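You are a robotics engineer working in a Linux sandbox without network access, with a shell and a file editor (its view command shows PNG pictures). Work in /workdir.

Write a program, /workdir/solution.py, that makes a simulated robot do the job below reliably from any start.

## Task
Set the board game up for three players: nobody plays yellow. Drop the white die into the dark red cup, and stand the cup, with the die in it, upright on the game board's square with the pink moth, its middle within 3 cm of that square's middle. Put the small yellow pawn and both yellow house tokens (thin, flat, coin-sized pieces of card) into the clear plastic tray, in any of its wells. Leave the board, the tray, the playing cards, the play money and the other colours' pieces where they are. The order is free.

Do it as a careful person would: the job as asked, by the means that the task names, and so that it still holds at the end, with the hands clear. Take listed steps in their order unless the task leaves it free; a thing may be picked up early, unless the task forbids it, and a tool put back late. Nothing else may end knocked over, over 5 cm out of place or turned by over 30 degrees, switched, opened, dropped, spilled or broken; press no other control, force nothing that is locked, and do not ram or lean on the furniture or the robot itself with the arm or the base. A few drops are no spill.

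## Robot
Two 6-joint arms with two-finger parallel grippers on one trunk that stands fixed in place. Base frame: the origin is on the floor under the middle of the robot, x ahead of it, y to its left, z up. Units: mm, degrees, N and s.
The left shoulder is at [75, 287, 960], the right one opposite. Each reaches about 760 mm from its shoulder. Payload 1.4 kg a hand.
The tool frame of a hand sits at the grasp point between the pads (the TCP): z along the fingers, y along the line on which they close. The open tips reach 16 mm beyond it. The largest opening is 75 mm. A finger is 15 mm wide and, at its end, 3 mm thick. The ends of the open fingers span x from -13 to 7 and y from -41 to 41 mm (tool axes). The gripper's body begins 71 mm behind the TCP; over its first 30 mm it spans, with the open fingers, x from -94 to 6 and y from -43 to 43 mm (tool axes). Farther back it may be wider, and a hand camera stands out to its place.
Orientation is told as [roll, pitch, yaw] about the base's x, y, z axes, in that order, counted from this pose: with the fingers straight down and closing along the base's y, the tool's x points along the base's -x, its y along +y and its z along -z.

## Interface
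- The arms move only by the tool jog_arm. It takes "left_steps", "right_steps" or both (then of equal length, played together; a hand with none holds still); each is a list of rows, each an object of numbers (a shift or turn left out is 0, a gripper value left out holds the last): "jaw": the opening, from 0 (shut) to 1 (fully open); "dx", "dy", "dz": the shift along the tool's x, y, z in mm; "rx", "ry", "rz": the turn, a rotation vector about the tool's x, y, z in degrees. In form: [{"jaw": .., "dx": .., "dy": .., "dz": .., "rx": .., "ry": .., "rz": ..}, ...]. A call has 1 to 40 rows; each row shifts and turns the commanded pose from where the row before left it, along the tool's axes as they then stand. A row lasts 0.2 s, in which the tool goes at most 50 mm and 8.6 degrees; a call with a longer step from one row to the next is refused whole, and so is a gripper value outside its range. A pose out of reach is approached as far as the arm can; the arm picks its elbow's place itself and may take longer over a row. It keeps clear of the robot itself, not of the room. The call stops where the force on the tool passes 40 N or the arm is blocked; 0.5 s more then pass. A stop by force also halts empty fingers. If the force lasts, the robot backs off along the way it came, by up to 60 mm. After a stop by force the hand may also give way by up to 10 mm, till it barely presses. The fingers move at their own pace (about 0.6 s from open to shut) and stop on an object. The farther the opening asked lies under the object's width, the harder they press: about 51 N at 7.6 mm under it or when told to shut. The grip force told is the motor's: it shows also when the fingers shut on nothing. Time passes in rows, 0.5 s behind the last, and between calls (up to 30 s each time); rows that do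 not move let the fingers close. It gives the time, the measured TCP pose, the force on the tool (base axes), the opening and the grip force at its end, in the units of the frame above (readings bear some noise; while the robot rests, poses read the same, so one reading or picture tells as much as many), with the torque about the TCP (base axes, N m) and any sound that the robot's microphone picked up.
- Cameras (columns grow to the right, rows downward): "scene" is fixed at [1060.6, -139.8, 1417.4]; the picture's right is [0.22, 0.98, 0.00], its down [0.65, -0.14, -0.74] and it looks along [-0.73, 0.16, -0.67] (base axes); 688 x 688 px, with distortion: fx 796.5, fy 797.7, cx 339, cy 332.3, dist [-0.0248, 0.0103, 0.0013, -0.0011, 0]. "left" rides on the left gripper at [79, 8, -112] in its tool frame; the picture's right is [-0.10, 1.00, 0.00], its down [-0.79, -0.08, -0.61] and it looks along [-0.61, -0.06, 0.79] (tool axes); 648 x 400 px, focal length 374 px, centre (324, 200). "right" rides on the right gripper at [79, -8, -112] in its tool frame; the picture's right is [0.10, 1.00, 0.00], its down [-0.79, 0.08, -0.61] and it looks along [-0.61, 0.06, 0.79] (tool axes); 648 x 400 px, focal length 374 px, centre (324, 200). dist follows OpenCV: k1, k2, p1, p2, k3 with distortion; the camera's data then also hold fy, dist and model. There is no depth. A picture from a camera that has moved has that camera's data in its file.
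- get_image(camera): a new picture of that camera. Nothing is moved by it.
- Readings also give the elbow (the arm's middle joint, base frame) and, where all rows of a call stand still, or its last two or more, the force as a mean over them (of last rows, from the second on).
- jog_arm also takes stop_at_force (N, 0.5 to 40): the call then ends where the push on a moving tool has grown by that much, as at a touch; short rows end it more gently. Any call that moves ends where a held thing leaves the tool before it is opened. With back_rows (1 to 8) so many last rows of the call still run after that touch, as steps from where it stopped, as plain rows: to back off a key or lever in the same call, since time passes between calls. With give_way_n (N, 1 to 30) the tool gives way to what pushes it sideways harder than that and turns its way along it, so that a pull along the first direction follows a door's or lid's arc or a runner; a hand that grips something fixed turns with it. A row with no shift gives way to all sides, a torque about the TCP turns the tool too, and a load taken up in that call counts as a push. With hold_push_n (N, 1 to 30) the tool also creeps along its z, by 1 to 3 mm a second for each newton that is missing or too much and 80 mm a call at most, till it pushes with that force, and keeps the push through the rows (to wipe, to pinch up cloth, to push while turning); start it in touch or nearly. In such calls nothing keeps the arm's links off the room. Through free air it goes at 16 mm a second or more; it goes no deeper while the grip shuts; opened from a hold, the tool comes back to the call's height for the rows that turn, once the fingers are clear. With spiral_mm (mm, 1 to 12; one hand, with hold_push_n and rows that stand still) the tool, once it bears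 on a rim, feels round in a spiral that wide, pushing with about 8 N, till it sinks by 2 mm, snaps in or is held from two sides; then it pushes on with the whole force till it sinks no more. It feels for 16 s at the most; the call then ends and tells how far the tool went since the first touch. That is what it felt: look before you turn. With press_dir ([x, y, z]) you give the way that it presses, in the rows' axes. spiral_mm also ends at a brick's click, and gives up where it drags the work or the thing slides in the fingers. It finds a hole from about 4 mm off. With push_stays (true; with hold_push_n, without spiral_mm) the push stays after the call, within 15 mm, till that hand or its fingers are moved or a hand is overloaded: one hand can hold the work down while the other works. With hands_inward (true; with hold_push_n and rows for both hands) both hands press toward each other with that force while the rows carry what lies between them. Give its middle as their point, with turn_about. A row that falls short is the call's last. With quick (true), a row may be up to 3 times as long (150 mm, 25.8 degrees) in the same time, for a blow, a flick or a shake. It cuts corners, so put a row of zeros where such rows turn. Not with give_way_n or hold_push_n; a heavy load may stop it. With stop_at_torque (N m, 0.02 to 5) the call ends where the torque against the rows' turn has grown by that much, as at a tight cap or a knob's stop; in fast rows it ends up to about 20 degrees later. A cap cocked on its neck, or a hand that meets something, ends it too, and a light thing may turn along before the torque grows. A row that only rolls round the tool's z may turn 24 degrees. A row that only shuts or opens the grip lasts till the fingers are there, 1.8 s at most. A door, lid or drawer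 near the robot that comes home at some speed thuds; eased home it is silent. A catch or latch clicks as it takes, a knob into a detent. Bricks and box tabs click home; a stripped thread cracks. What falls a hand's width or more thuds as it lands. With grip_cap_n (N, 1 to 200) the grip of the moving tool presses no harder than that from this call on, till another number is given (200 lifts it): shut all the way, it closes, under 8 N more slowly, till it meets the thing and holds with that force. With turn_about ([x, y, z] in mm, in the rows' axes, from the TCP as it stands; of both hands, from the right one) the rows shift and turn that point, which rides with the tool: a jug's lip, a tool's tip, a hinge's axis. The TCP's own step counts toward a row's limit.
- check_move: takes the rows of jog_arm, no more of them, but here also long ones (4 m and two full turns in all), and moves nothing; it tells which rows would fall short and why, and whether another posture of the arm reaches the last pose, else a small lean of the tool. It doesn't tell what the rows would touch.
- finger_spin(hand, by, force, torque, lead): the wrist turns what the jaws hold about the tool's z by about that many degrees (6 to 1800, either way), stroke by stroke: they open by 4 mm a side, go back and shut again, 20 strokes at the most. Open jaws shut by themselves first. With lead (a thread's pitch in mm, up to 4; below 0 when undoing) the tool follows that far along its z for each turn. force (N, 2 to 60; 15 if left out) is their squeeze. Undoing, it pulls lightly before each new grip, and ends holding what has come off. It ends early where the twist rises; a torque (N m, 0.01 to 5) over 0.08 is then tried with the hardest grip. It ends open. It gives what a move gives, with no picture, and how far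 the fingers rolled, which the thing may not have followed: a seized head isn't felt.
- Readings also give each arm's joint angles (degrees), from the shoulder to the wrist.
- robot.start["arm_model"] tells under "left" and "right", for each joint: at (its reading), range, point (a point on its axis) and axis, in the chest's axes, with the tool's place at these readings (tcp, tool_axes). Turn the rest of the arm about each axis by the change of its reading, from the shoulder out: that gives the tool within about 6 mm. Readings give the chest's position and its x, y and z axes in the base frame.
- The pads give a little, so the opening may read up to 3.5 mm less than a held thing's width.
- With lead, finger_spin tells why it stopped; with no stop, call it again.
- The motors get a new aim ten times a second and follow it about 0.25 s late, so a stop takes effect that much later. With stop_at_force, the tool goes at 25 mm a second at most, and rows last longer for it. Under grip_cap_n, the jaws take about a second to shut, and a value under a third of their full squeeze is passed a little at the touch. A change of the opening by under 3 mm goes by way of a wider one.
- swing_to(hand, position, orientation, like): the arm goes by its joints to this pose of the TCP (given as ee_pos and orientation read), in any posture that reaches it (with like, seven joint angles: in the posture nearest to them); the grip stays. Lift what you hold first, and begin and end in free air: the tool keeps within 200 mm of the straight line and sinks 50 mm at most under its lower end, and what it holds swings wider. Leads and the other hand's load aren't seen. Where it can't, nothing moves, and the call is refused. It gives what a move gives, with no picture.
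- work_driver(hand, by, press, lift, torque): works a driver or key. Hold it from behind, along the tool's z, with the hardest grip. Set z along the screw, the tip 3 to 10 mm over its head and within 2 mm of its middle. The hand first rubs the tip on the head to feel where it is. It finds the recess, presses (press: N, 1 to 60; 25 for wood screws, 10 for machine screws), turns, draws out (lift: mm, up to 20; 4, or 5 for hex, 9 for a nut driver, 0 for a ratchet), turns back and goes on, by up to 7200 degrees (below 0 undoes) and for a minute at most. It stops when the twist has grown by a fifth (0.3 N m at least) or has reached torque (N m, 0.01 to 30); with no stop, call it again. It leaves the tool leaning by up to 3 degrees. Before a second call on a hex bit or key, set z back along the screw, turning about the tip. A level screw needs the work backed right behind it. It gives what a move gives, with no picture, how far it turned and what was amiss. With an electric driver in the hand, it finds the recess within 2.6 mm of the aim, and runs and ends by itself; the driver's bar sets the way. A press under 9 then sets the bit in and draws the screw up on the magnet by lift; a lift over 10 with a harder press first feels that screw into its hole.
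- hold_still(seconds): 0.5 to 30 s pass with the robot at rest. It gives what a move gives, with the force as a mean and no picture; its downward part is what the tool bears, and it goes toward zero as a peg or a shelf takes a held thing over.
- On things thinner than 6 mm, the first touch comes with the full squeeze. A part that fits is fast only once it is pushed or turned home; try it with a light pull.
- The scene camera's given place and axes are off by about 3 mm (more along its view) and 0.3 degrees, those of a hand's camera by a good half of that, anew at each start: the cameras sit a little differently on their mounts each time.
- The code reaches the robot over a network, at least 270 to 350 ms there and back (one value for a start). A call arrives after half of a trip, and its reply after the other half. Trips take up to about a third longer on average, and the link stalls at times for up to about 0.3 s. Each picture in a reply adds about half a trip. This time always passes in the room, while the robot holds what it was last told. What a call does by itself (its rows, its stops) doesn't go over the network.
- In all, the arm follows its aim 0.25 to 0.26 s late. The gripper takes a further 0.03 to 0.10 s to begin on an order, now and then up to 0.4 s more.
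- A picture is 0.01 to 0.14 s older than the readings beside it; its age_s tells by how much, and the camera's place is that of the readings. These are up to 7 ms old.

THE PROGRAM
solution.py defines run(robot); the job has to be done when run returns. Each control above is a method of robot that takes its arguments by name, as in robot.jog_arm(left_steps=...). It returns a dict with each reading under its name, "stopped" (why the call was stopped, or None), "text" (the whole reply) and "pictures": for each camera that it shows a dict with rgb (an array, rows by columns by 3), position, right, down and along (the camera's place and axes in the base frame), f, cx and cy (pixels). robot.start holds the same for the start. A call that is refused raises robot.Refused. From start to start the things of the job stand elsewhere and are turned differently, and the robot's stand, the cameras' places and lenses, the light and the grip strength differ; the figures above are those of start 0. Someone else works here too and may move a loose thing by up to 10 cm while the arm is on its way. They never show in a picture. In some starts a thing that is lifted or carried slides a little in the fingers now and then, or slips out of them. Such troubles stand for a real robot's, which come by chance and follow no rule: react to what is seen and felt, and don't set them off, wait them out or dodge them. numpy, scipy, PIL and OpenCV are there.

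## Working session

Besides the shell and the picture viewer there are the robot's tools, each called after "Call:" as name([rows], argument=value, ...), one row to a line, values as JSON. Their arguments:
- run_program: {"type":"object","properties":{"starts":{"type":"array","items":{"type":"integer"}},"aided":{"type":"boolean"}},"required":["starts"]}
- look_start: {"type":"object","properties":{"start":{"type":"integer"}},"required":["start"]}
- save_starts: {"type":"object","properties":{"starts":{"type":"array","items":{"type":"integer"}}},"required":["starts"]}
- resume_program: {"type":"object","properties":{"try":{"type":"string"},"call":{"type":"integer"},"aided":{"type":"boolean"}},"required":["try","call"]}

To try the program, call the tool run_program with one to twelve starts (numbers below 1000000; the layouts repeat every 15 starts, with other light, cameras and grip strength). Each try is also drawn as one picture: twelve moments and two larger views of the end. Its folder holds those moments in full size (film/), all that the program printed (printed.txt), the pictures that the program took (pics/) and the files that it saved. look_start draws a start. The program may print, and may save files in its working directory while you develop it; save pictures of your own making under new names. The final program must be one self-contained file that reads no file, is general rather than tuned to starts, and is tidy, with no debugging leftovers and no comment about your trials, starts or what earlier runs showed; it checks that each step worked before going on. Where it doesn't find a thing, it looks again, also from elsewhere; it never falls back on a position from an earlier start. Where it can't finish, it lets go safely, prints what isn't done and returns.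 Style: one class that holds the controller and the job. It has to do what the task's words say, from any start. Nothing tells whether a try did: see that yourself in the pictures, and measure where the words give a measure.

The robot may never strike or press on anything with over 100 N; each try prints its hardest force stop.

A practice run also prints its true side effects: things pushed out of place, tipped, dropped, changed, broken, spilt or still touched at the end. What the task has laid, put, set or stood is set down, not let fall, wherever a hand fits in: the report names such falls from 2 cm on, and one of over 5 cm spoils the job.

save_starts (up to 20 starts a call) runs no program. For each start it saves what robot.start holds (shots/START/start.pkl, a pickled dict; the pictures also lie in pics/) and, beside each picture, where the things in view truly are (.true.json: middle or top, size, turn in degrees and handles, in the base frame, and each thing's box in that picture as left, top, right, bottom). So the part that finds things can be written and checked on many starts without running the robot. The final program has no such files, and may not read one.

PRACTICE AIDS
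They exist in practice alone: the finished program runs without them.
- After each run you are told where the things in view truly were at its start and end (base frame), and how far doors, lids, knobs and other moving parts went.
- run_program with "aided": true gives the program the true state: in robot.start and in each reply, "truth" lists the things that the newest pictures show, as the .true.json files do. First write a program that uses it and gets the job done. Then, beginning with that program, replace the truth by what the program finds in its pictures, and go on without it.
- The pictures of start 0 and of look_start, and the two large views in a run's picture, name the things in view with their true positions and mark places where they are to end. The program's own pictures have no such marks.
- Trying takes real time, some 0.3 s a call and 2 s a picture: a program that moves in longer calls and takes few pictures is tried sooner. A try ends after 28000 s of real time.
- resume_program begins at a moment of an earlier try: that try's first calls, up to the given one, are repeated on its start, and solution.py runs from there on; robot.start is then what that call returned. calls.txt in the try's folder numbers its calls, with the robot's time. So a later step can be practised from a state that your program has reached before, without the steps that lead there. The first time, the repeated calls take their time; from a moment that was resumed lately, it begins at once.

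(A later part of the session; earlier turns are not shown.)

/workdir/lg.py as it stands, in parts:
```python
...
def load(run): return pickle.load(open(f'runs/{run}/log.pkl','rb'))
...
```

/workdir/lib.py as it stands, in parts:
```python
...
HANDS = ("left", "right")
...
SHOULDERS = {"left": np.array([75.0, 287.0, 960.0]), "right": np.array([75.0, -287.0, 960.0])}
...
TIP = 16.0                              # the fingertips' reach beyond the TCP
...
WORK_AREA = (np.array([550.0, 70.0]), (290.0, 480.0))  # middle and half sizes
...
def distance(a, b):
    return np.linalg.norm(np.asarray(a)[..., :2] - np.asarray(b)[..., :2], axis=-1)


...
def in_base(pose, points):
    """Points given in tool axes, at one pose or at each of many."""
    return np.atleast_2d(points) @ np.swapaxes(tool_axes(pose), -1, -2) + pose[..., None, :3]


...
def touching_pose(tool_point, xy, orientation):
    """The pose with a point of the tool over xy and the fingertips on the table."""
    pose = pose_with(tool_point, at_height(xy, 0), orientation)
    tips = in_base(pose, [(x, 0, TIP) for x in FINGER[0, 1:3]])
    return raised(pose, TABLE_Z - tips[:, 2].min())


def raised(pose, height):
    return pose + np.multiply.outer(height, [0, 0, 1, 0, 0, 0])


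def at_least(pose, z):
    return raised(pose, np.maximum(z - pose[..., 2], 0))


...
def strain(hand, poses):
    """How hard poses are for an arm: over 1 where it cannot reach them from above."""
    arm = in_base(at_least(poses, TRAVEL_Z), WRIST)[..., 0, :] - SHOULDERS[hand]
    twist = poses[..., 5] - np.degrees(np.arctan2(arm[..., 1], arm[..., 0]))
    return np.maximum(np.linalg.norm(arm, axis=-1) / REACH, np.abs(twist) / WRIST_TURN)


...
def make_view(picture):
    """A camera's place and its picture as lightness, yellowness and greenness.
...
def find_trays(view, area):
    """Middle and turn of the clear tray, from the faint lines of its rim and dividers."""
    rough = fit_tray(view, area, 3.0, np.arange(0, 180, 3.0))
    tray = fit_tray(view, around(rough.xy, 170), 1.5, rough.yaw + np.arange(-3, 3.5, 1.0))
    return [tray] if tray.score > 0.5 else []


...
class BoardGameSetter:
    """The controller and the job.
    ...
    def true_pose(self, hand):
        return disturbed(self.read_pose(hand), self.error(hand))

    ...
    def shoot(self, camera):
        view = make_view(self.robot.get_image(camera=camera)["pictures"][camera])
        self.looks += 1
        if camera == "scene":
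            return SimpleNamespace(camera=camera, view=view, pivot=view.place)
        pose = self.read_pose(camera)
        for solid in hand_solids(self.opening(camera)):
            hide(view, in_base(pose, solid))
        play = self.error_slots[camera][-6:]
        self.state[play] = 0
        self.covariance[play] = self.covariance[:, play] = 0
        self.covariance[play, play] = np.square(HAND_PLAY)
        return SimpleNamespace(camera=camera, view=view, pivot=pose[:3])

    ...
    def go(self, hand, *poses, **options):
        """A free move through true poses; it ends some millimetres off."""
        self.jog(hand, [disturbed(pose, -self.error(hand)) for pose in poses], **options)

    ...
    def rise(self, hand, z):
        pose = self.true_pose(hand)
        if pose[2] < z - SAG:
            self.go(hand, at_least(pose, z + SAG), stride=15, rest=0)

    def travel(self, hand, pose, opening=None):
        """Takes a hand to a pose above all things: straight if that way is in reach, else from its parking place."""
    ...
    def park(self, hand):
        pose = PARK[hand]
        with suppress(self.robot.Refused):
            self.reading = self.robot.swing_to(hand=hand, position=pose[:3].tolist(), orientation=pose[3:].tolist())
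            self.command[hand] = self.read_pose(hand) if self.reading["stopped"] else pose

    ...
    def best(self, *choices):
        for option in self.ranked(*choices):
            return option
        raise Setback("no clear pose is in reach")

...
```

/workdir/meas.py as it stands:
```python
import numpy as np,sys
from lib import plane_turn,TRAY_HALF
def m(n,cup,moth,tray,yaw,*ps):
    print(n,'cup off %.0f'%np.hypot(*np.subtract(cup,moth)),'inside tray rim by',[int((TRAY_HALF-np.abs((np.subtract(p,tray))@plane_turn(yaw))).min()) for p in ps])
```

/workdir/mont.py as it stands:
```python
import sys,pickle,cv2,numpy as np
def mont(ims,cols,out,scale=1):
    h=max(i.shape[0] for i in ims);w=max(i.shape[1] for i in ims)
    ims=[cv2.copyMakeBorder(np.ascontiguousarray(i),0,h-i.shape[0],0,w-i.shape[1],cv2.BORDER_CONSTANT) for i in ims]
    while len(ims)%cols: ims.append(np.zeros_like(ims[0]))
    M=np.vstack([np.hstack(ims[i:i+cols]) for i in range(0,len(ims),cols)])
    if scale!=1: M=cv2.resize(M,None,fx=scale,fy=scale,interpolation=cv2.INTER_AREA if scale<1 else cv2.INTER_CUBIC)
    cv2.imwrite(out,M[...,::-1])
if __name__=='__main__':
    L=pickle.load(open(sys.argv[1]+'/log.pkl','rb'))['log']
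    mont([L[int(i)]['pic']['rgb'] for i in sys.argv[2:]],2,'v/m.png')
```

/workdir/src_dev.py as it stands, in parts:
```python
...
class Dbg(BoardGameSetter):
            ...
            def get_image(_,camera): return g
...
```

View /workdir/v/m.png

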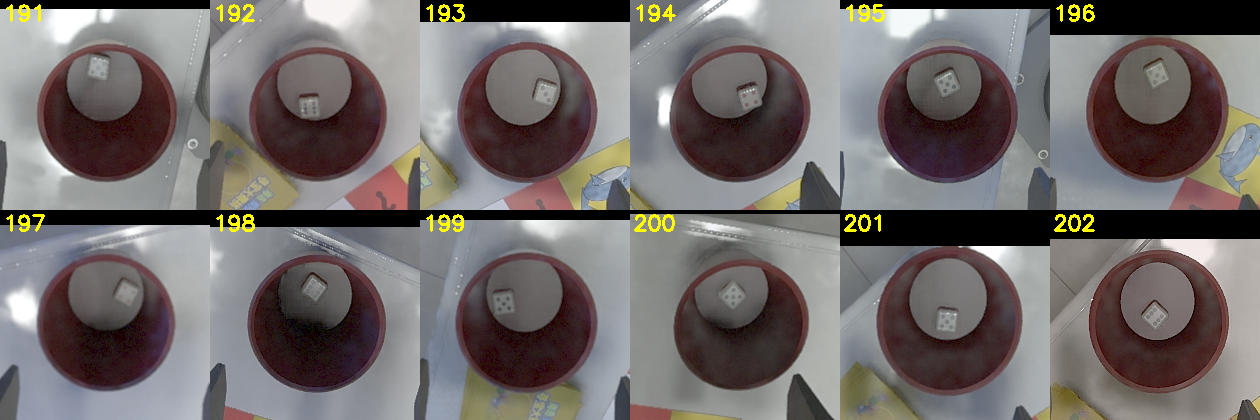

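Call:
run_program(starts=[203,204,205,206,207,208,209,210,211,212,213,214])

```text
start 203: the program ran to its end; ended at 356 s after 187 calls; force stops 0; side effects: none; picture: runs/065_start203/film.png
truly, at the start (base frame, mm): die middle [398.0, 15.0, 746.0], turned 83.0 degrees; dice cup middle [417.0, -80.0, 778.0], turned 65.0 degrees; pink moth square top [545.0, -169.0, 741.0], turned -90.0 degrees; yellow pawn middle [425.0, 103.0, 745.0], turned -90.0 degrees; clear game tray middle [619.0, 164.0, 753.0], turned -19.0 degrees; yellow house token middle [426.0, 334.0, 740.0], turned -93.0 degrees; yellow house token middle [503.0, 399.0, 740.0], turned 13.0 degrees; yellow-backed purple crab card middle [443.0, -199.0, 740.0]; yellow-backed golden moth card middle [450.0, -197.0, 744.0]; yellow-backed night moth card middle [449.0, -197.0, 743.0]; yellow-backed sand crab card middle [447.0, -199.0, 742.0]; yellow-backed silver whale card middle [453.0, -197.0, 746.0]; yellow-backed turtle card middle [445.0, -201.0, 741.0]; yellow-backed red crane card middle [452.0, -198.0, 745.0]; yellow-backed speckled hen card middle [451.0, -200.0, 744.0]; yellow-backed starfish card middle [456.0, -203.0, 742.0]
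truly, at the end (base frame, mm): dice cup middle [545.0, -169.0, 778.0], turned 66.0 degrees; pink moth square top [546.0, -168.0, 741.0], turned -90.0 degrees; yellow pawn middle [536.0, 115.0, 749.0], turned 5.0 degrees; clear game tray middle [619.0, 164.0, 753.0], turned -19.0 degrees; yellow house token middle [609.0, 248.0, 744.0], turned -166.0 degrees; yellow house token middle [591.0, 200.0, 744.0], turned 29.0 degrees; blue-backed golden carp card middle [454.0, -302.0, 746.0]; blue-backed squid card middle [450.0, -307.0, 741.0]; blue-backed pink moth card middle [449.0, -297.0, 740.0]; blue-backed yellow fish card middle [453.0, -309.0, 742.0]; blue-backed blue whale card middle [452.0, -293.0, 741.0]; blue-backed golden pheasant card middle [457.0, -303.0, 745.0]; blue-backed green carp card middle [457.0, -298.0, 745.0]; blue-backed brown snail card middle [457.0, -306.0, 744.0]; blue-backed green snail card middle [455.0, -292.0, 742.0]; blue-backed grey heron card middle [457.0, -294.0, 744.0]
truly, parts that move: game box lid turns from 0 (shut) to 150 (open) degrees: -0 at the start, -0 to -0 on the way, -0 at the end
Setback: a move ended early: stopped in row 11 (left hand): the held thing left the tool; the commanded pose is now the measured one.
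The game is set up for three players.

start 204: the program ran to its end; ended at 261 s after 139 calls; force stops 0; side effects: none; picture: runs/065_start204/film.png
truly, at the start (base frame, mm): die middle [373.0, 34.0, 746.0], turned 127.0 degrees; dice cup middle [400.0, -86.0, 778.0], turned 66.0 degrees; pink moth square top [495.0, -169.0, 741.0], turned -90.0 degrees; yellow pawn middle [375.0, 103.0, 745.0], turned -90.0 degrees; clear game tray middle [568.0, 180.0, 753.0], turned 175.0 degrees; yellow house token middle [394.0, 333.0, 740.0], turned 99.0 degrees; yellow house token middle [401.0, 214.0, 740.0], turned 69.0 degrees; yellow-backed silver whale card middle [403.0, -197.0, 746.0]; yellow-backed golden moth card middle [400.0, -197.0, 744.0]; yellow-backed night moth card middle [399.0, -197.0, 743.0]; yellow-backed red crane card middle [402.0, -198.0, 745.0]; yellow-backed sand crab card middle [397.0, -199.0, 742.0]; yellow-backed purple crab card middle [393.0, -199.0, 740.0]; yellow-backed turtle card middle [395.0, -201.0, 741.0]; yellow-backed speckled hen card middle [401.0, -200.0, 744.0]; yellow-backed starfish card middle [406.0, -203.0, 742.0]
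truly, at the end (base frame, mm): die middle [486.0, -183.0, 751.0], turned -122.0 degrees; dice cup middle [495.0, -177.0, 778.0], turned 67.0 degrees; pink moth square top [495.0, -169.0, 741.0], turned -90.0 degrees; yellow pawn middle [563.0, 124.0, 749.0], turned 149.0 degrees; clear game tray middle [568.0, 182.0, 753.0], turned 175.0 degrees; yellow house token middle [520.0, 115.0, 744.0], turned 104.0 degrees; yellow house token middle [527.0, 163.0, 744.0], turned 72.0 degrees; blue-backed golden carp card middle [404.0, -302.0, 746.0]; blue-backed squid card middle [400.0, -307.0, 741.0]; blue-backed pink moth card middle [399.0, -297.0, 740.0]; blue-backed golden pheasant card middle [407.0, -303.0, 745.0]; blue-backed yellow fish card middle [403.0, -309.0, 742.0]; blue-backed red beetle card middle [405.0, -307.0, 743.0]; blue-backed blue whale card middle [402.0, -293.0, 741.0]; blue-backed green carp card middle [407.0, -298.0, 745.0]; blue-backed brown snail card middle [407.0, -306.0, 744.0]
The game is set up for three players.

start 205: the program ran to its end; ended at 251 s after 131 calls; force stops 0; side effects: none; picture: runs/065_start205/film.png
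truly, at the start (base frame, mm): die middle [431.0, 24.0, 746.0], turned 47.0 degrees; dice cup middle [432.0, -68.0, 778.0], turned 123.0 degrees; pink moth square top [545.0, -168.0, 741.0], turned -90.0 degrees; yellow pawn middle [425.0, 103.0, 745.0], turned -90.0 degrees; clear game tray middle [601.0, 94.0, 753.0], turned 4.0 degrees; yellow house token middle [410.0, 147.0, 740.0], turned 94.0 degrees; yellow house token middle [457.0, 400.0, 740.0], turned -156.0 degrees; yellow-backed purple crab card middle [444.0, -199.0, 740.0]; yellow-backed golden moth card middle [451.0, -197.0, 744.0]; yellow-backed sand crab card middle [448.0, -199.0, 742.0]; yellow-backed night moth card middle [450.0, -197.0, 743.0]; yellow-backed silver whale card middle [453.0, -196.0, 746.0]; yellow-backed turtle card middle [446.0, -201.0, 741.0]; yellow-backed white egret card middle [454.0, -197.0, 745.0]; yellow-backed red crane card middle [453.0, -198.0, 745.0]; yellow-backed speckled hen card middle [452.0, -200.0, 744.0]
truly, at the end (base frame, mm): dice cup middle [548.0, -169.0, 778.0], turned 124.0 degrees; pink moth square top [545.0, -168.0, 741.0], turned -90.0 degrees; yellow pawn middle [605.0, 172.0, 749.0], turned -14.0 degrees; clear game tray middle [600.0, 96.0, 753.0], turned 4.0 degrees; yellow house token middle [568.0, 154.0, 744.0], turned 133.0 degrees; yellow house token middle [551.0, 117.0, 744.0], turned -165.0 degrees; blue-backed golden carp card middle [455.0, -302.0, 746.0]; blue-backed squid card middle [451.0, -307.0, 741.0]; blue-backed pink moth card middle [450.0, -297.0, 740.0]; blue-backed yellow fish card middle [454.0, -309.0, 742.0]; blue-backed golden pheasant card middle [457.0, -303.0, 745.0]; blue-backed blue whale card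 middle [453.0, -293.0, 741.0]; blue-backed red beetle card middle [456.0, -307.0, 743.0]; blue-backed brown snail card middle [458.0, -306.0, 744.0]; blue-backed green carp card middle [458.0, -298.0, 745.0]; blue-backed green snail card middle [456.0, -292.0, 742.0]
truly, parts that move: game box lid turns from 0 (shut) to 150 (open) degrees: -0 at the start, -0 to -0 on the way, -0 at the end
The game is set up for three players.

start 206: the program ran to its end; ended at 285 s after 151 calls; force stops 0; side effects: none; picture: runs/065_start206/film.png
truly, at the start (base frame, mm): die middle [351.0, -24.0, 746.0], turned 91.0 degrees; dice cup middle [390.0, -87.0, 778.0], turned 31.0 degrees; pink moth square top [495.0, -169.0, 741.0], turned -90.0 degrees; yellow pawn middle [375.0, 103.0, 745.0], turned -90.0 degrees; clear game tray middle [570.0, 121.0, 753.0], turned -100.0 degrees; yellow house token middle [393.0, 48.0, 740.0], turned 86.0 degrees; yellow house token middle [368.0, 443.0, 740.0], turned -129.0 degrees; yellow-backed silver whale card middle [403.0, -197.0, 746.0]; yellow-backed golden moth card middle [400.0, -197.0, 744.0]; yellow-backed red crane card middle [402.0, -198.0, 745.0]; yellow-backed night moth card middle [399.0, -197.0, 743.0]; yellow-backed sand crab card middle [397.0, -199.0, 742.0]; yellow-backed speckled hen card middle [401.0, -200.0, 744.0]; yellow-backed purple crab card middle [393.0, -199.0, 740.0]; yellow-backed turtle card middle [395.0, -201.0, 741.0]; yellow-backed starfish card middle [406.0, -203.0, 742.0]
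truly, at the end (base frame, mm): dice cup middle [500.0, -169.0, 778.0], turned 30.0 degrees; pink moth square top [495.0, -169.0, 741.0], turned -90.0 degrees; yellow pawn middle [551.0, 68.0, 749.0], turned -77.0 degrees; clear game tray middle [652.0, 114.0, 753.0], turned -100.0 degrees; yellow house token middle [560.0, 88.0, 744.0], turned 74.0 degrees; yellow house token middle [579.0, 175.0, 744.0], turned -134.0 degrees; blue-backed golden carp card middle [404.0, -302.0, 746.0]; blue-backed squid card middle [400.0, -307.0, 741.0]; blue-backed pink moth card middle [399.0, -297.0, 740.0]; blue-backed golden pheasant card middle [407.0, -303.0, 745.0]; blue-backed yellow fish card middle [403.0, -309.0, 742.0]; blue-backed red beetle card middle [405.0, -307.0, 743.0]; blue-backed blue whale card middle [402.0, -293.0, 741.0]; blue-backed brown snail card middle [407.0, -306.0, 744.0]; blue-backed green carp card middle [407.0, -298.0, 745.0]; blue-backed green snail card middle [405.0, -292.0, 742.0]
truly, parts that move: game box lid turns from 0 (shut) to 150 (open) degrees: -0 at the start, -0 to -0 on the way, -0 at the end
The game is set up for three players.

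start 207: the program ran to its end; ended at 245 s after 130 calls; force stops 0; side effects: none; picture: runs/065_start207/film.png
truly, at the start (base frame, mm): die middle [447.0, -50.0, 746.0], turned -154.0 degrees; dice cup middle [433.0, -162.0, 778.0], turned 83.0 degrees; pink moth square top [545.0, -219.0, 741.0], turned -90.0 degrees; yellow pawn middle [425.0, 53.0, 745.0], turned -90.0 degrees; clear game tray middle [570.0, 60.0, 753.0], turned 0.0 degrees; yellow house token middle [388.0, 150.0, 740.0], turned 129.0 degrees; yellow house token middle [390.0, 294.0, 740.0], turned -71.0 degrees; yellow-backed golden moth card middle [450.0, -247.0, 744.0]; yellow-backed silver whale card middle [453.0, -247.0, 746.0]; yellow-backed white egret card middle [453.0, -247.0, 745.0]; yellow-backed night moth card middle [449.0, -247.0, 743.0]; yellow-backed sand crab card middle [447.0, -249.0, 742.0]; yellow-backed purple crab card middle [443.0, -249.0, 740.0]; yellow-backed red crane card middle [452.0, -248.0, 745.0]; yellow-backed turtle card middle [445.0, -251.0, 741.0]; yellow-backed speckled hen card middle [451.0, -250.0, 744.0]
truly, at the end (base frame, mm): dice cup middle [545.0, -215.0, 778.0], turned 79.0 degrees; pink moth square top [545.0, -219.0, 741.0], turned -90.0 degrees; yellow pawn middle [557.0, 137.0, 749.0], turned -7.0 degrees; clear game tray middle [570.0, 60.0, 753.0], turned 0.0 degrees; yellow house token middle [516.0, 136.0, 744.0], turned 134.0 degrees; yellow house token middle [533.0, 89.0, 744.0], turned -76.0 degrees; blue-backed golden carp card middle [454.0, -352.0, 746.0]; blue-backed blue whale card middle [452.0, -343.0, 741.0]; blue-backed squid card middle [450.0, -357.0, 741.0]; yellow-backed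 purple crab card middle [443.0, -249.0, 740.0]; yellow-backed turtle card middle [445.0, -251.0, 741.0]; blue-backed golden pheasant card middle [457.0, -353.0, 745.0]; blue-backed green snail card middle [455.0, -342.0, 742.0]; blue-backed green carp card middle [457.0, -348.0, 745.0]; blue-backed yellow fish card middle [453.0, -359.0, 742.0]; yellow-backed sand crab card middle [447.0, -249.0, 742.0]
The game is set up for three players.

start 208: the program ran to its end; ended at 286 s after 154 calls; force stops 0; side effects: none; picture: runs/065_start208/film.png
truly, at the start (base frame, mm): die middle [347.0, 15.0, 746.0], turned -157.0 degrees; dice cup middle [399.0, -98.0, 778.0], turned -50.0 degrees; pink moth square top [495.0, -169.0, 741.0], turned -90.0 degrees; yellow pawn middle [375.0, 103.0, 745.0], turned -90.0 degrees; clear game tray middle [566.0, 117.0, 753.0], turned 107.0 degrees; yellow house token middle [403.0, 298.0, 740.0], turned -179.0 degrees; yellow house token middle [450.0, 314.0, 740.0], turned -151.0 degrees; yellow-backed silver whale card middle [403.0, -197.0, 746.0]; yellow-backed golden moth card middle [400.0, -197.0, 744.0]; yellow-backed night moth card middle [399.0, -197.0, 743.0]; yellow-backed sand crab card middle [397.0, -199.0, 742.0]; yellow-backed red crane card middle [402.0, -198.0, 745.0]; yellow-backed purple crab card middle [393.0, -199.0, 740.0]; yellow-backed turtle card middle [395.0, -201.0, 741.0]; yellow-backed speckled hen card middle [401.0, -200.0, 744.0]; yellow-backed starfish card middle [406.0, -203.0, 742.0]
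truly, at the end (base frame, mm): dice cup middle [493.0, -169.0, 778.0], turned -50.0 degrees; pink moth square top [495.0, -169.0, 741.0], turned -90.0 degrees; yellow pawn middle [520.0, 140.0, 749.0], turned -39.0 degrees; clear game tray middle [566.0, 117.0, 753.0], turned 107.0 degrees; yellow house token middle [483.0, 97.0, 744.0], turned -151.0 degrees; yellow house token middle [467.0, 138.0, 744.0], turned -151.0 degrees; blue-backed golden carp card middle [404.0, -302.0, 746.0]; blue-backed squid card middle [400.0, -307.0, 741.0]; blue-backed pink moth card middle [399.0, -297.0, 740.0]; blue-backed golden pheasant card middle [407.0, -303.0, 745.0]; blue-backed yellow fish card middle [403.0, -309.0, 742.0]; blue-backed red beetle card middle [405.0, -307.0, 743.0]; blue-backed blue whale card middle [402.0, -293.0, 741.0]; blue-backed brown snail card middle [407.0, -306.0, 744.0]; blue-backed green carp card middle [407.0, -298.0, 745.0]; blue-backed green snail card middle [405.0, -292.0, 742.0]
Setback: a move ended early: stopped in row 5 (left hand): the held thing left the tool; the commanded pose is now the measured one.
The game is set up for three players.

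start 209: the program ran to its end; ended at 255 s after 129 calls; force stops 0; side effects: none; picture: runs/065_start209/film.png
truly, at the start (base frame, mm): die middle [348.0, -27.0, 746.0], turned 30.0 degrees; dice cup middle [375.0, -123.0, 778.0], turned 169.0 degrees; pink moth square top [495.0, -219.0, 741.0], turned -90.0 degrees; yellow pawn middle [375.0, 53.0, 745.0], turned -90.0 degrees; clear game tray middle [542.0, 84.0, 753.0], turned -178.0 degrees; yellow house token middle [402.0, 242.0, 740.0], turned -14.0 degrees; yellow house token middle [404.0, 315.0, 740.0], turned -81.0 degrees; yellow-backed silver whale card middle [403.0, -247.0, 746.0]; yellow-backed white egret card middle [403.0, -247.0, 745.0]; yellow-backed golden moth card middle [400.0, -247.0, 744.0]; yellow-backed red crane card middle [402.0, -248.0, 745.0]; yellow-backed night moth card middle [399.0, -247.0, 743.0]; yellow-backed sand crab card middle [397.0, -249.0, 742.0]; yellow-backed speckled hen card middle [401.0, -250.0, 744.0]; yellow-backed purple crab card middle [393.0, -249.0, 740.0]; yellow-backed turtle card middle [395.0, -251.0, 741.0]
truly, at the end (base frame, mm): dice cup middle [497.0, -221.0, 778.0], turned 169.0 degrees; pink moth square top [496.0, -219.0, 741.0], turned -90.0 degrees; yellow pawn middle [512.0, 24.0, 749.0], turned -46.0 degrees; clear game tray middle [542.0, 84.0, 753.0], turned -178.0 degrees; yellow house token middle [531.0, 59.0, 744.0], turned 5.0 degrees; yellow house token middle [490.0, 159.0, 744.0], turned -76.0 degrees; blue-backed golden carp card middle [404.0, -352.0, 746.0]; blue-backed pink moth card middle [399.0, -347.0, 740.0]; blue-backed blue whale card middle [402.0, -343.0, 741.0]; blue-backed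 squid card middle [400.0, -357.0, 741.0]; blue-backed golden pheasant card middle [407.0, -353.0, 745.0]; blue-backed green carp card middle [407.0, -348.0, 745.0]; blue-backed green snail card middle [405.0, -342.0, 742.0]; blue-backed grey heron card middle [407.0, -344.0, 744.0]; blue-backed yellow fish card middle [403.0, -359.0, 742.0]; blue-backed red beetle card middle [405.0, -357.0, 743.0]
The game is set up for three players.

start 210: the program ran to its end; ended at 258 s after 131 calls; force stops 0; side effects: none; picture: runs/065_start210/film.png
truly, at the start (base frame, mm): die middle [458.0, -23.0, 746.0], turned -150.0 degrees; dice cup middle [424.0, -136.0, 778.0], turned 129.0 degrees; pink moth square top [545.0, -218.0, 741.0], turned -90.0 degrees; yellow pawn middle [425.0, 53.0, 745.0], turned -90.0 degrees; clear game tray middle [594.0, 152.0, 753.0], turned 90.0 degrees; yellow house token middle [427.0, 121.0, 740.0], turned -105.0 degrees; yellow house token middle [408.0, 164.0, 740.0], turned 20.0 degrees; yellow-backed purple crab card middle [444.0, -249.0, 740.0]; yellow-backed golden moth card middle [451.0, -247.0, 744.0]; yellow-backed night moth card middle [450.0, -247.0, 743.0]; yellow-backed silver whale card middle [453.0, -246.0, 746.0]; yellow-backed sand crab card middle [448.0, -249.0, 742.0]; yellow-backed white egret card middle [454.0, -247.0, 745.0]; yellow-backed turtle card middle [446.0, -251.0, 741.0]; yellow-backed red crane card middle [453.0, -248.0, 745.0]; yellow-backed speckled hen card middle [452.0, -250.0, 744.0]
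truly, at the end (base frame, mm): die middle [546.0, -227.0, 751.0], turned -145.0 degrees; dice cup middle [552.0, -223.0, 778.0], turned 136.0 degrees; pink moth square top [545.0, -218.0, 741.0], turned -90.0 degrees; yellow pawn middle [542.0, 112.0, 749.0], turned -14.0 degrees; clear game tray middle [593.0, 155.0, 753.0], turned 90.0 degrees; yellow house token middle [505.0, 133.0, 744.0], turned -105.0 degrees; yellow house token middle [520.0, 176.0, 744.0], turned 15.0 degrees; blue-backed pink moth card middle [450.0, -347.0, 740.0]; blue-backed golden carp card middle [455.0, -352.0, 746.0]; blue-backed blue whale card middle [453.0, -343.0, 741.0]; blue-backed squid card middle [451.0, -357.0, 741.0]; yellow-backed purple crab card middle [444.0, -249.0, 740.0]; blue-backed golden pheasant card middle [457.0, -353.0, 745.0]; blue-backed green snail card middle [456.0, -342.0, 742.0]; yellow-backed turtle card middle [446.0, -251.0, 741.0]; blue-backed green carp card middle [458.0, -348.0, 745.0]
The game is set up for three players.

start 211: the program ran to its end; ended at 262 s after 134 calls; force stops 0; side effects: none; picture: runs/065_start211/film.png
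truly, at the start (base frame, mm): die middle [457.0, 16.0, 746.0], turned 163.0 degrees; dice cup middle [468.0, -107.0, 778.0], turned 98.0 degrees; pink moth square top [545.0, -219.0, 741.0], turned -90.0 degrees; yellow pawn middle [425.0, 53.0, 745.0], turned -90.0 degrees; clear game tray middle [612.0, 191.0, 753.0], turned 126.0 degrees; yellow house token middle [407.0, 153.0, 740.0], turned 81.0 degrees; yellow house token middle [412.0, 309.0, 740.0], turned 82.0 degrees; yellow-backed golden moth card middle [450.0, -247.0, 744.0]; yellow-backed silver whale card middle [453.0, -247.0, 746.0]; yellow-backed night moth card middle [449.0, -247.0, 743.0]; yellow-backed white egret card middle [453.0, -247.0, 745.0]; yellow-backed sand crab card middle [447.0, -249.0, 742.0]; yellow-backed purple crab card middle [443.0, -249.0, 740.0]; yellow-backed red crane card middle [452.0, -248.0, 745.0]; yellow-backed turtle card middle [445.0, -251.0, 741.0]; yellow-backed speckled hen card middle [451.0, -250.0, 744.0]
truly, at the end (base frame, mm): dice cup middle [547.0, -219.0, 778.0], turned 101.0 degrees; pink moth square top [545.0, -219.0, 741.0], turned -90.0 degrees; yellow pawn middle [540.0, 257.0, 749.0], turned 38.0 degrees; clear game tray middle [646.0, 282.0, 753.0], turned 125.0 degrees; yellow house token middle [587.0, 233.0, 744.0], turned 73.0 degrees; yellow house token middle [589.0, 280.0, 744.0], turned 73.0 degrees; blue-backed golden carp card middle [454.0, -352.0, 746.0]; blue-backed blue whale card middle [452.0, -343.0, 741.0]; blue-backed squid card middle [450.0, -357.0, 741.0]; blue-backed golden pheasant card middle [457.0, -353.0, 745.0]; blue-backed green snail card middle [455.0, -342.0, 742.0]; yellow-backed purple crab card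 middle [443.0, -249.0, 740.0]; yellow-backed turtle card middle [445.0, -251.0, 741.0]; blue-backed yellow fish card middle [453.0, -359.0, 742.0]; blue-backed green carp card middle [457.0, -348.0, 745.0]; blue-backed red beetle card middle [455.0, -357.0, 743.0]
The game is set up for three players.

start 212: the program ran to its end; ended at 255 s after 131 calls; force stops 0; side effects: yellow house token was let fall 5 cm into its place; picture: runs/065_start212/film.png
truly, at the start (base frame, mm): die middle [371.0, 4.0, 746.0], turned -86.0 degrees; dice cup middle [363.0, -83.0, 778.0], turned 0.0 degrees; pink moth square top [495.0, -219.0, 741.0], turned -90.0 degrees; yellow pawn middle [375.0, 53.0, 745.0], turned -90.0 degrees; clear game tray middle [543.0, 106.0, 753.0], turned 159.0 degrees; yellow house token middle [375.0, 177.0, 740.0], turned -112.0 degrees; yellow house token middle [378.0, 275.0, 740.0], turned -34.0 degrees; yellow-backed silver whale card middle [403.0, -247.0, 746.0]; yellow-backed golden moth card middle [400.0, -247.0, 744.0]; yellow-backed white egret card middle [403.0, -247.0, 745.0]; yellow-backed night moth card middle [399.0, -247.0, 743.0]; yellow-backed red crane card middle [402.0, -248.0, 745.0]; yellow-backed sand crab card middle [397.0, -249.0, 742.0]; yellow-backed purple crab card middle [393.0, -249.0, 740.0]; yellow-backed turtle card middle [395.0, -251.0, 741.0]; yellow-backed speckled hen card middle [401.0, -250.0, 744.0]
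truly, at the end (base frame, mm): dice cup middle [497.0, -217.0, 778.0], turned 5.0 degrees; pink moth square top [495.0, -218.0, 741.0], turned -90.0 degrees; yellow pawn middle [514.0, 92.0, 749.0], turned 151.0 degrees; clear game tray middle [543.0, 106.0, 753.0], turned 159.0 degrees; yellow house token middle [484.0, 107.0, 744.0], turned -105.0 degrees; yellow house token middle [482.0, 66.0, 744.0], turned -46.0 degrees; blue-backed golden carp card middle [404.0, -352.0, 746.0]; blue-backed pink moth card middle [399.0, -347.0, 740.0]; blue-backed blue whale card middle [402.0, -343.0, 741.0]; blue-backed squid card middle [400.0, -357.0, 741.0]; blue-backed golden pheasant card middle [407.0, -353.0, 745.0]; blue-backed green carp card middle [407.0, -348.0, 745.0]; blue-backed green snail card middle [405.0, -342.0, 742.0]; blue-backed grey heron card middle [407.0, -344.0, 744.0]; blue-backed yellow fish card middle [403.0, -359.0, 742.0]; blue-backed red beetle card middle [405.0, -357.0, 743.0]
Setback: a move ended early: stopped in row 9 (left hand): the held thing left the tool; the commanded pose is now the measured one.
The game is set up for three players.

start 213: the program ran to its end; ended at 247 s after 134 calls; force stops 0; side effects: none; picture: runs/065_start213/film.png
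truly, at the start (base frame, mm): die middle [383.0, -22.0, 746.0], turned 19.0 degrees; dice cup middle [365.0, -142.0, 778.0], turned 155.0 degrees; pink moth square top [495.0, -218.0, 741.0], turned -90.0 degrees; yellow pawn middle [375.0, 53.0, 745.0], turned -90.0 degrees; clear game tray middle [562.0, 87.0, 753.0], turned -1.0 degrees; yellow house token middle [406.0, 180.0, 740.0], turned -148.0 degrees; yellow house token middle [400.0, 359.0, 740.0], turned -128.0 degrees; yellow-backed silver whale card middle [403.0, -246.0, 746.0]; yellow-backed golden moth card middle [401.0, -247.0, 744.0]; yellow-backed white egret card middle [404.0, -247.0, 745.0]; yellow-backed night moth card middle [400.0, -247.0, 743.0]; yellow-backed red crane card middle [403.0, -248.0, 745.0]; yellow-backed sand crab card middle [398.0, -249.0, 742.0]; yellow-backed purple crab card middle [394.0, -249.0, 740.0]; yellow-backed turtle card middle [396.0, -251.0, 741.0]; yellow-backed speckled hen card middle [402.0, -250.0, 744.0]
truly, at the end (base frame, mm): die middle [486.0, -210.0, 751.0], turned 175.0 degrees; dice cup middle [496.0, -214.0, 778.0], turned 154.0 degrees; pink moth square top [496.0, -218.0, 741.0], turned -90.0 degrees; yellow pawn middle [551.0, 113.0, 749.0], turned -14.0 degrees; clear game tray middle [562.0, 87.0, 753.0], turned -1.0 degrees; yellow house token middle [515.0, 128.0, 744.0], turned -129.0 degrees; yellow house token middle [543.0, 166.0, 744.0], turned -136.0 degrees; blue-backed golden carp card middle [405.0, -352.0, 746.0]; blue-backed pink moth card middle [400.0, -347.0, 740.0]; blue-backed blue whale card middle [403.0, -343.0, 741.0]; blue-backed squid card middle [401.0, -357.0, 741.0]; blue-backed golden pheasant card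 middle [407.0, -353.0, 745.0]; blue-backed green snail card middle [406.0, -342.0, 742.0]; blue-backed green carp card middle [408.0, -348.0, 745.0]; yellow-backed turtle card middle [396.0, -251.0, 741.0]; yellow-backed purple crab card middle [394.0, -249.0, 740.0]
The game is set up for three players.

start 214: the program ran to its end; ended at 293 s after 158 calls; force stops 0; side effects: none; picture: runs/065_start214/film.png
truly, at the start (base frame, mm): die middle [449.0, 37.0, 746.0], turned -177.0 degrees; dice cup middle [476.0, -171.0, 778.0], turned -174.0 degrees; pink moth square top [595.0, -219.0, 741.0], turned -90.0 degrees; yellow pawn middle [475.0, 53.0, 745.0], turned -90.0 degrees; clear game tray middle [672.0, 171.0, 753.0], turned 134.0 degrees; yellow house token middle [488.0, 227.0, 740.0], turned 43.0 degrees; yellow house token middle [453.0, 185.0, 740.0], turned -43.0 degrees; yellow-backed purple crab card middle [493.0, -249.0, 740.0]; yellow-backed golden moth card middle [500.0, -247.0, 744.0]; yellow-backed sand crab card middle [497.0, -249.0, 742.0]; yellow-backed night moth card middle [499.0, -247.0, 743.0]; yellow-backed silver whale card middle [503.0, -247.0, 746.0]; yellow-backed turtle card middle [495.0, -251.0, 741.0]; yellow-backed red crane card middle [502.0, -248.0, 745.0]; yellow-backed speckled hen card middle [501.0, -250.0, 744.0]; yellow-backed starfish card middle [506.0, -253.0, 742.0]
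truly, at the end (base frame, mm): dice cup middle [597.0, -220.0, 778.0], turned -179.0 degrees; pink moth square top [595.0, -219.0, 741.0], turned -90.0 degrees; yellow pawn middle [621.0, 118.0, 749.0], turned -47.0 degrees; clear game tray middle [672.0, 171.0, 753.0], turned 134.0 degrees; yellow house token middle [635.0, 173.0, 744.0], turned -1.0 degrees; yellow house token middle [601.0, 142.0, 744.0], turned -46.0 degrees; blue-backed golden carp card middle [504.0, -352.0, 746.0]; blue-backed blue whale card middle [502.0, -343.0, 741.0]; yellow-backed purple crab card middle [493.0, -249.0, 740.0]; yellow-backed turtle card middle [495.0, -251.0, 741.0]; blue-backed yellow fish card middle [503.0, -359.0, 742.0]; blue-backed green snail card middle [505.0, -342.0, 742.0]; blue-backed golden pheasant card middle [507.0, -353.0, 745.0]; yellow-backed sand crab card middle [497.0, -249.0, 742.0]; blue-backed green carp card middle [507.0, -348.0, 745.0]; blue-backed grey heron card middle [507.0, -344.0, 744.0]
Setback: a move ended early: stopped in row 1 (left hand): the held thing left the tool; the commanded pose is now the measured one.
The game is set up for three players.
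```

```bash
cd /workdir && python - <<'E'
from meas import m
m(203,(545,-169),(546,-168),(619,164),-19,(536,115),(609,248),(591,200))
m(204,(495,-177),(495,-169),(568,182),175,(563,124),(520,115),(527,163))
m(205,(548,-169),(545,-168),(600,96),4,(605,172),(568,154),(551,117))
m(206,(500,-169),(495,-169),(652,114),-100,(551,68),(560,88),(579,175))
m(207,(545,-215),(545,-219),(570,60),0,(557,137),(516,136),(533,89))
m(208,(493,-169),(495,-169),(566,117),107,(520,140),(483,97),(467,138))
m(209,(497,-221),(496,-219),(542,84),-178,(512,24),(531,59),(490,159))
m(210,(552,-223),(545,-218),(593,155),90,(542,112),(505,133),(520,176))
m(211,(547,-219),(545,-219),(646,282),125,(540,257),(587,233),(589,280))
m(212,(497,-217),(495,-218),(543,106),159,(514,92),(484,107),(482,66))
m(213,(496,-214),(496,-218),(562,87),-1,(551,113),(515,128),(543,166))
m(214,(597,-220),(595,-219),(672,171),134,(621,118),(635,173),(601,142))
E
sed -n 48,112p runs/065_start212/calls.txt | cut -c1-90 | sed 's/jog_arm/j/;s/get_image/IMG/' | tr '\n' ';'; python chk.py 065; ls runs/065_start206/pics runs/065_start211/pics | grep "scene.png" | tr '\n' ' '
```

```text
203 cup off 1 inside tray rim by [31, 55, 55]
204 cup off 8 inside tray rim by [73, 52, 54]
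205 cup off 3 inside tray rim by [56, 66, 46]
206 cup off 5 inside tray rim by [31, 45, 46]
207 cup off 4 inside tray rim by [55, 40, 57]
208 cup off 2 inside tray rim by [58, 46, 43]
209 cup off 2 inside tray rim by [61, 82, 44]
210 cup off 9 inside tray rim by [51, 44, 59]
211 cup off 2 inside tray rim by [30, 55, 62]
212 cup off 2 inside tray rim by [71, 38, 51]
213 cup off 4 inside tray rim by [82, 46, 53]
214 cup off 2 inside tray rim by [58, 66, 60]
48 94.4 s j;49 95.7 s j;50 98.0 s j;51 100.9 s j;52 102.2 s j;53 104.8 s j;54 106.0 s swing_to;55 106.3 s IMG;56 111.8 s j;57 112.2 s IMG;58 114.6 s j;59 116.9 s j;60 117.2 s IMG;61 120.3 s j;62 122.0 s j;63 123.2 s j;64 124.6 s j;65 125.9 s j;66 127.8 s j;67 129.7 s j;68 133.2 s j;69 135.3 s j;70 137.1 s j;71 139.8 s j;72 141.6 s hold_still;73 143.9 s j;74 146.2 s j;75 146.6 s IMG;76 148.8 s j;77 151.8 s j;78 152.8 s swing_to;79 153.2 s IMG;80 158.3 s j;81 158.6 s IMG;82 161.0 s j;83 163.2 s j;84 163.6 s IMG;85 166.8 s j;86 168.5 s j;87 169.8 s j;88 171.2 s j;89 172.4 s j;90 174.3 s j;91 176.2 s j;92 179.6 s j;93 181.8 s j;94 183.6 s j;95 187.2 s j;96 187.6 s IMG;97 190.2 s j;98 191.8 s j;99 193.1 s j;100 195.2 s j;101 197.8 s j;102 198.2 s IMG;103 201.0 s j;104 203.9 s j;105 204.9 s swing_to;106 205.3 s IMG;107 211.3 s j;108 211.7 s IMG;109 214.3 s j;110 216.6 s j;111 216.9 s IMG;112 220.0 s j;000_scene.png 003_scene.png 035_scene.png 053_scene.png 065_scene.png 085_scene.png 106_scene.png 118_scene.png 139_scene.png 152_scene.png 167_scene.png 179_scene.png 000_scene.png 003_scene.png 037_scene.png 055_scene.png 067_scene.png 089_scene.png 101_scene.png 121_scene.png 133_scene.png 149_scene.png 161_scene.png 
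```

View /workdir/v/m.png

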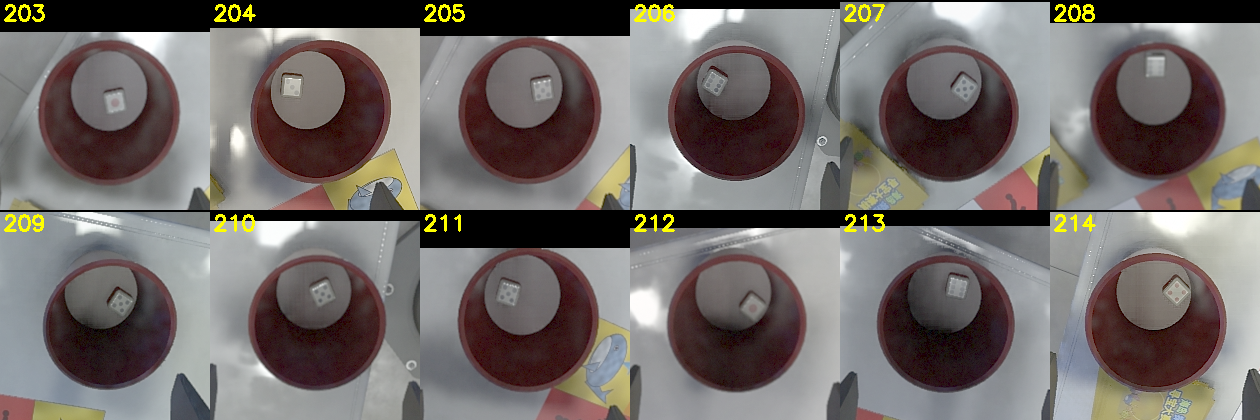

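```bash
cd /workdir && python - <<'E'
import json,glob,cv2
from lib import *
for s in (206,211):
    out=[]
    for j in sorted(glob.glob(f'runs/065_start{s}/pics/*scene.json')):
        m=json.load(open(j)); m['rgb']=cv2.imread(j[:-4]+'png')[...,::-1]
        t=find_trays(make_view(m),WORK_AREA)
        out.append(f"{j[-14:-11]}:{t[0].xy.astype(int) if t else None}")
    print(s,*out)
E
cat > solution.py <<'E'
def run(robot):
    r=robot.start
    print(r["left_ee_pos"], r["left_orientation"], r["left_width"], r.get("stopped"))
    T=robot.get_image(camera="scene")
E
cat src_dev.py | head -70
```

```text
206 000:[580 116] 003:[580 116] 035:[580 116] 053:[580 116] 065:[580 116] 085:[663 109] 106:[684 106] 118:[663 109] 139:[682 105] 152:[664 109] 167:[666 109] 179:[664 109]
211 000:[605 192] 003:[605 192] 037:[637 286] 055:[637 286] 067:[637 286] 089:[640 284] 101:[637 286] 121:[641 285] 133:[638 284] 149:[638 284] 161:[638 284]


# ======== dev hooks
import pickle, time
np.set_printoptions(precision=1,suppress=True,linewidth=220)
_NAMES=dict(token='yellow house token',pawn='yellow pawn',die='die',cup='dice cup',moth='pink moth square',tray='clear game tray')
class Dbg(BoardGameSetter):
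    n=0; log=[]; truth={}; ev=[]
    def add_unknowns(s,spreads,values=0.0):
        r=BoardGameSetter.add_unknowns(s,spreads,values); s.ev.append(('add',r,np.array(spreads,float),s.state[r].copy())); return r
    def unsettle(s,t,sp):
        BoardGameSetter.unsettle(s,t,sp); s.ev.append(('uns',t.slots,sp))
    def absorb(s,rows,miss,noise):
        s.ev.append(('abs',rows.copy(),miss+rows@s.state,noise,miss.copy(),s.surprise(rows,miss,noise))); BoardGameSetter.absorb(s,rows,miss,noise)
    def slide(s,h,p,t):
        print('== slide',t.kind,s.place_of(t),s.way_out(t)); BoardGameSetter.slide(s,h,p,t)
    def shoot(s,camera):
        g=s.robot.get_image(camera=camera); s.n+=1
        s.tr=g.get('truth')
        class R:
            def get_image(_,camera): return g
        real=s.robot; s.robot=R()
        try: shot=BoardGameSetter.shoot(s,camera)
        finally: s.robot=real
        v=s.corrected(shot)
        s.ev.append(('look',camera,s.n)+(() if camera=='scene' else (s.read_pose(camera),np.array(s.reading[camera+'_joint angles']),s.command[camera].copy())))
        s.log.append(dict(cam=camera,pic=g['pictures'][camera],place=v.place,axes=v.axes,clear=v.clear.copy(),truth=s.tr,things=[(t.kind,s.place_of(t)) for t in s.things]))
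        print(f'[{s.n} {camera} t={s.reading["clock"]}]', '' if camera=='scene' else s.true_pose(camera).round(0))
        return shot
    def look(s,camera,kinds=None):
        t0=time.process_time(); BoardGameSetter.look(s,camera,kinds); out=[]
        for t in s.things:
            if t.last_look==s.looks:
                e=''
                T=[q for q in (s.tr['things'] if isinstance(s.tr,dict) else s.tr or []) if q['name']==_NAMES.get(t.kind,'yellow house token')]
                if T:
                    q=min(T,key=lambda q:distance(q.get('centre',q.get('top')),s.place_of(t))); e=f" e{s.place_of(t)-q.get('centre',q.get('top'))[:2]}"
                out.append(f"{t.kind}{s.place_of(t).round(0)}{'' if t.kind in('token','cup','moth') else round(t.yaw)} s{t.score:.2f}{e}")
        print('    ',' | '.join(out),'  unseen:',[t.kind for t in s.things if t.last_look!=s.looks],f'{time.process_time()-t0:.1f}s')
    def touch_down(s,hand,*a):
        z=s.true_pose(hand); BoardGameSetter.touch_down(s,hand,*a); print('  touch',(s.true_pose(hand)-z),'lag',round(s.lag(hand),1))
    def lower(s,hand,pose,over):
        r=BoardGameSetter.lower(s,hand,pose,over); print('  lower',hand,pose,'miss',s.true_pose(hand)-pose,'lag',s.read_pose(hand)-s.command[hand],r); return r
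    def grip(s,hand,opening,**o):
        w=s.opening(hand); a=s.true_pose(hand); BoardGameSetter.grip(s,hand,opening,**o); print('  grip',hand,w,'->',s.opening(hand),'slide',(s.true_pose(hand)-a)[:2]@plane_turn(a[5]))
    def carry(s,pose,lift):
        h=s.load.hand; w=s.opening(h); BoardGameSetter.carry(s,pose,lift); print('  carried',s.load.kind,s.true_pose(h),'w',w,s.opening(h))
    def seat_tips(s,h):
        a=s.true_pose(h); T=[]
        def jog(*A,**K):
            BoardGameSetter.jog(s,*A,**K); T.append(round(float(tool_axes(s.read_pose(h))[:,0]@s.reading[h+'_wrist_torque']),2))
        s.jog=jog
        try: BoardGameSetter.seat_tips(s,h)
        finally: del s.jog
        s.seated=s.true_pose(h); print('  seat',T,'roll',s.seated[3].round(1),'pitch',round(a[4]),'yaw',round(a[5]),'F',s.reading[h+'_wrist_force'])
    def close_in(s,kind,plan):
        print('== pick',kind); return BoardGameSetter.close_in(s,kind,plan)
    def peek_into_cup(s):
        r=BoardGameSetter.peek_into_cup(s); print('  peek',r); return r
def run(robot):
    import contextlib
    real=robot
    class Spy:
        def __getattr__(_,k): return getattr(real,k)
        def jog_arm(_,**k):
            r=real.jog_arm(**k)
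            if r['stopped']: print('STOP',r['stopped'][:150])
            return r
    s=Dbg(Spy()); out=open('dev.txt','w')
    try:
```

Call:
resume_program(try="065_start212", call=71)

```text
start 212: the program ran to its end; ended at 140 s after 1 calls; force stops 0; side effects: yellow house token was let fall 5 cm into its place; picture: runs/066_start212/film.png
truly, at the start (base frame, mm): die middle [371.0, 4.0, 746.0], turned -86.0 degrees; dice cup middle [363.0, -83.0, 778.0], turned 0.0 degrees; pink moth square top [495.0, -219.0, 741.0], turned -90.0 degrees; yellow pawn middle [375.0, 53.0, 745.0], turned -90.0 degrees; clear game tray middle [543.0, 106.0, 753.0], turned 159.0 degrees; yellow house token middle [375.0, 177.0, 740.0], turned -112.0 degrees; yellow house token middle [378.0, 275.0, 740.0], turned -34.0 degrees; yellow-backed silver whale card middle [403.0, -247.0, 746.0]; yellow-backed golden moth card middle [400.0, -247.0, 744.0]; yellow-backed white egret card middle [403.0, -247.0, 745.0]; yellow-backed night moth card middle [399.0, -247.0, 743.0]; yellow-backed red crane card middle [402.0, -248.0, 745.0]; yellow-backed sand crab card middle [397.0, -249.0, 742.0]; yellow-backed purple crab card middle [393.0, -249.0, 740.0]; yellow-backed turtle card middle [395.0, -251.0, 741.0]; yellow-backed speckled hen card middle [401.0, -250.0, 744.0]
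truly, at the end (base frame, mm): die middle [504.0, -206.0, 751.0], turned 29.0 degrees; dice cup middle [497.0, -217.0, 778.0], turned 5.0 degrees; pink moth square top [495.0, -218.0, 741.0], turned -90.0 degrees; yellow pawn middle [375.0, 53.0, 745.0], turned -90.0 degrees; clear game tray middle [543.0, 106.0, 753.0], turned 159.0 degrees; yellow house token middle [484.0, 107.0, 744.0], turned -105.0 degrees; yellow house token middle [378.0, 275.0, 740.0], turned -34.0 degrees; blue-backed golden carp card middle [404.0, -352.0, 746.0]; blue-backed pink moth card middle [399.0, -347.0, 740.0]; blue-backed blue whale card middle [402.0, -343.0, 741.0]; blue-backed squid card middle [400.0, -357.0, 741.0]; blue-backed golden pheasant card middle [407.0, -353.0, 745.0]; blue-backed green carp card middle [407.0, -348.0, 745.0]; blue-backed green snail card middle [405.0, -342.0, 742.0]; blue-backed grey heron card middle [407.0, -344.0, 744.0]; blue-backed yellow fish card middle [403.0, -359.0, 742.0]
[485.1, 102.5, 805.3] [-0.4, -18.4, -2.5] 16.7 stopped in row 9 (left hand): the held thing left the tool; the commanded pose is now the measured one
```

```bash
cd /workdir && cp old/solution_064.py solution.py && python - <<'E'
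import glob,re,numpy as np
from lib import *
R=[]
for f in sorted(glob.glob('runs/0[345]*/dev.txt')):
    last=None
    for l in open(f):
        m=re.match(r'\s+lower (\w+) \[(.*?)\]',l)
        if m: last=np.array(m.group(2).split(),float)
        m=re.match(r'\s+carried (token|pawn) \[(.*?)\]',l)
        if m and last is not None:
            p=np.array(m.group(2).split(),float)
            h=in_base(p,[(-6,0,16),(6,0,16)])[:,2].min()-740
            sh=SHOULDERS['left']
            R.append((m.group(1)=='token',h,p[4],distance(p,sh)-distance(last,sh),distance(p,last),distance(p,sh)))
R=np.array(R); print(len(R))
np.set_printoptions(precision=1,suppress=True)
for k in (1,0):
  for lo,hi in((-5,9),(-15,-5),(-25,-15),(-50,-25)):
    q=R[(R[:,0]==k)&(R[:,2]>lo)&(R[:,2]<=hi)]
    if len(q): print('token' if k else 'pawn',lo,hi,len(q),np.percentile(q[:,1],[0,5,25,50,75,95,100]))
q=R[(R[:,1]>28)&(R[:,1]<60)]
A=np.c_[np.ones(len(q)),q[:,2:]]; c=np.linalg.lstsq(A,q[:,1],rcond=None)[0]; print(c.round(3).tolist(),(A@c-q[:,1]).std(),q[:,1].std())
E
tail -12 src_dev.py
```

```text
177
token -5 9 8 [14.  16.5 28.5 38.4 43.3 44.9 45.3]
token -15 -5 8 [40.8 41.  51.7 55.8 56.4 57.  57.1]
token -25 -15 42 [33.9 35.6 40.9 42.5 43.6 48.7 56.7]
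token -50 -25 55 [29.5 32.4 36.8 40.9 42.8 46.  48.7]
pawn -5 9 10 [20.8 20.8 23.3 35.5 41.5 42.8 43.1]
pawn -15 -5 5 [15.1 17.3 25.8 27.5 30.  33.2 33.9]
pawn -25 -15 11 [34.  35.5 38.5 40.9 42.9 44.2 44.7]
pawn -50 -25 38 [21.5 30.  37.8 43.7 44.8 46.9 48.8]
[47.505, 0.071, 0.039, -0.009, -0.014] 5.048902308741596 5.31280377517683
    class Spy:
        def __getattr__(_,k): return getattr(real,k)
        def jog_arm(_,**k):
            r=real.jog_arm(**k)
            if r['stopped']: print('STOP',r['stopped'][:150])
            return r
    s=Dbg(Spy()); out=open('dev.txt','w')
    try:
        with contextlib.redirect_stdout(out): s.set_up()
    finally:
        out.close(); pickle.dump(s.log,open('log.pkl','wb')); pickle.dump((s.ev,s.error_slots,real.start['arm_model']),open('ev.pkl','wb'))
        print(''.join(l for l in open('dev.txt') if l.startswith(('Setback','Not done','The game','STOP'))))
```

```bash
cd /workdir && cat > exp17.py <<'E'

def run(robot):
    import pickle
    s=BoardGameSetter(robot); h='left'; R=[]
    rng=np.random.default_rng(int(abs(robot.start['left_ee_pos'][0])*10))
    for k in HANDS: s.park(k)
    while len(R)<16:
        a=touching_pose((0,0,TIP),(rng.uniform(360,490),rng.uniform(70,440)),(0,0,rng.choice([0,0,0,-15,15,-30,30,-60])))
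        e=(rng.uniform(max(470,a[0]+40),640),rng.uniform(70,290))
        P=[touching_pose((0,0,TIP),e,(0,p,y)) for p in(0,-10,-20,-30) for y in range(-90,91,30)]
        if strain(h,a)>1: continue
        s.busy=s.busy; 
        try: b=s.best([h],P,[-.3*p[4] for p in P],30)[1]
        except Setback: continue
        s.travel(h,raised(a,42),20); s.go(h,raised(a,50),stride=8)
        z=b[2]+66; way=at_least(np.linspace(s.true_pose(h),b,7),z)
        s.rise(h,z); row=[s.true_pose(h)[2]-z]
        for p in way[1:]:
            s.go(h,p,stride=20,rest=0); row.append(s.true_pose(h)[2]-z)
        R.append((a,b,row))
    pickle.dump(R,open('prof.pkl','wb'))
E
cat lib.py exp17.py > solution.py
```

```text
(no output)
```

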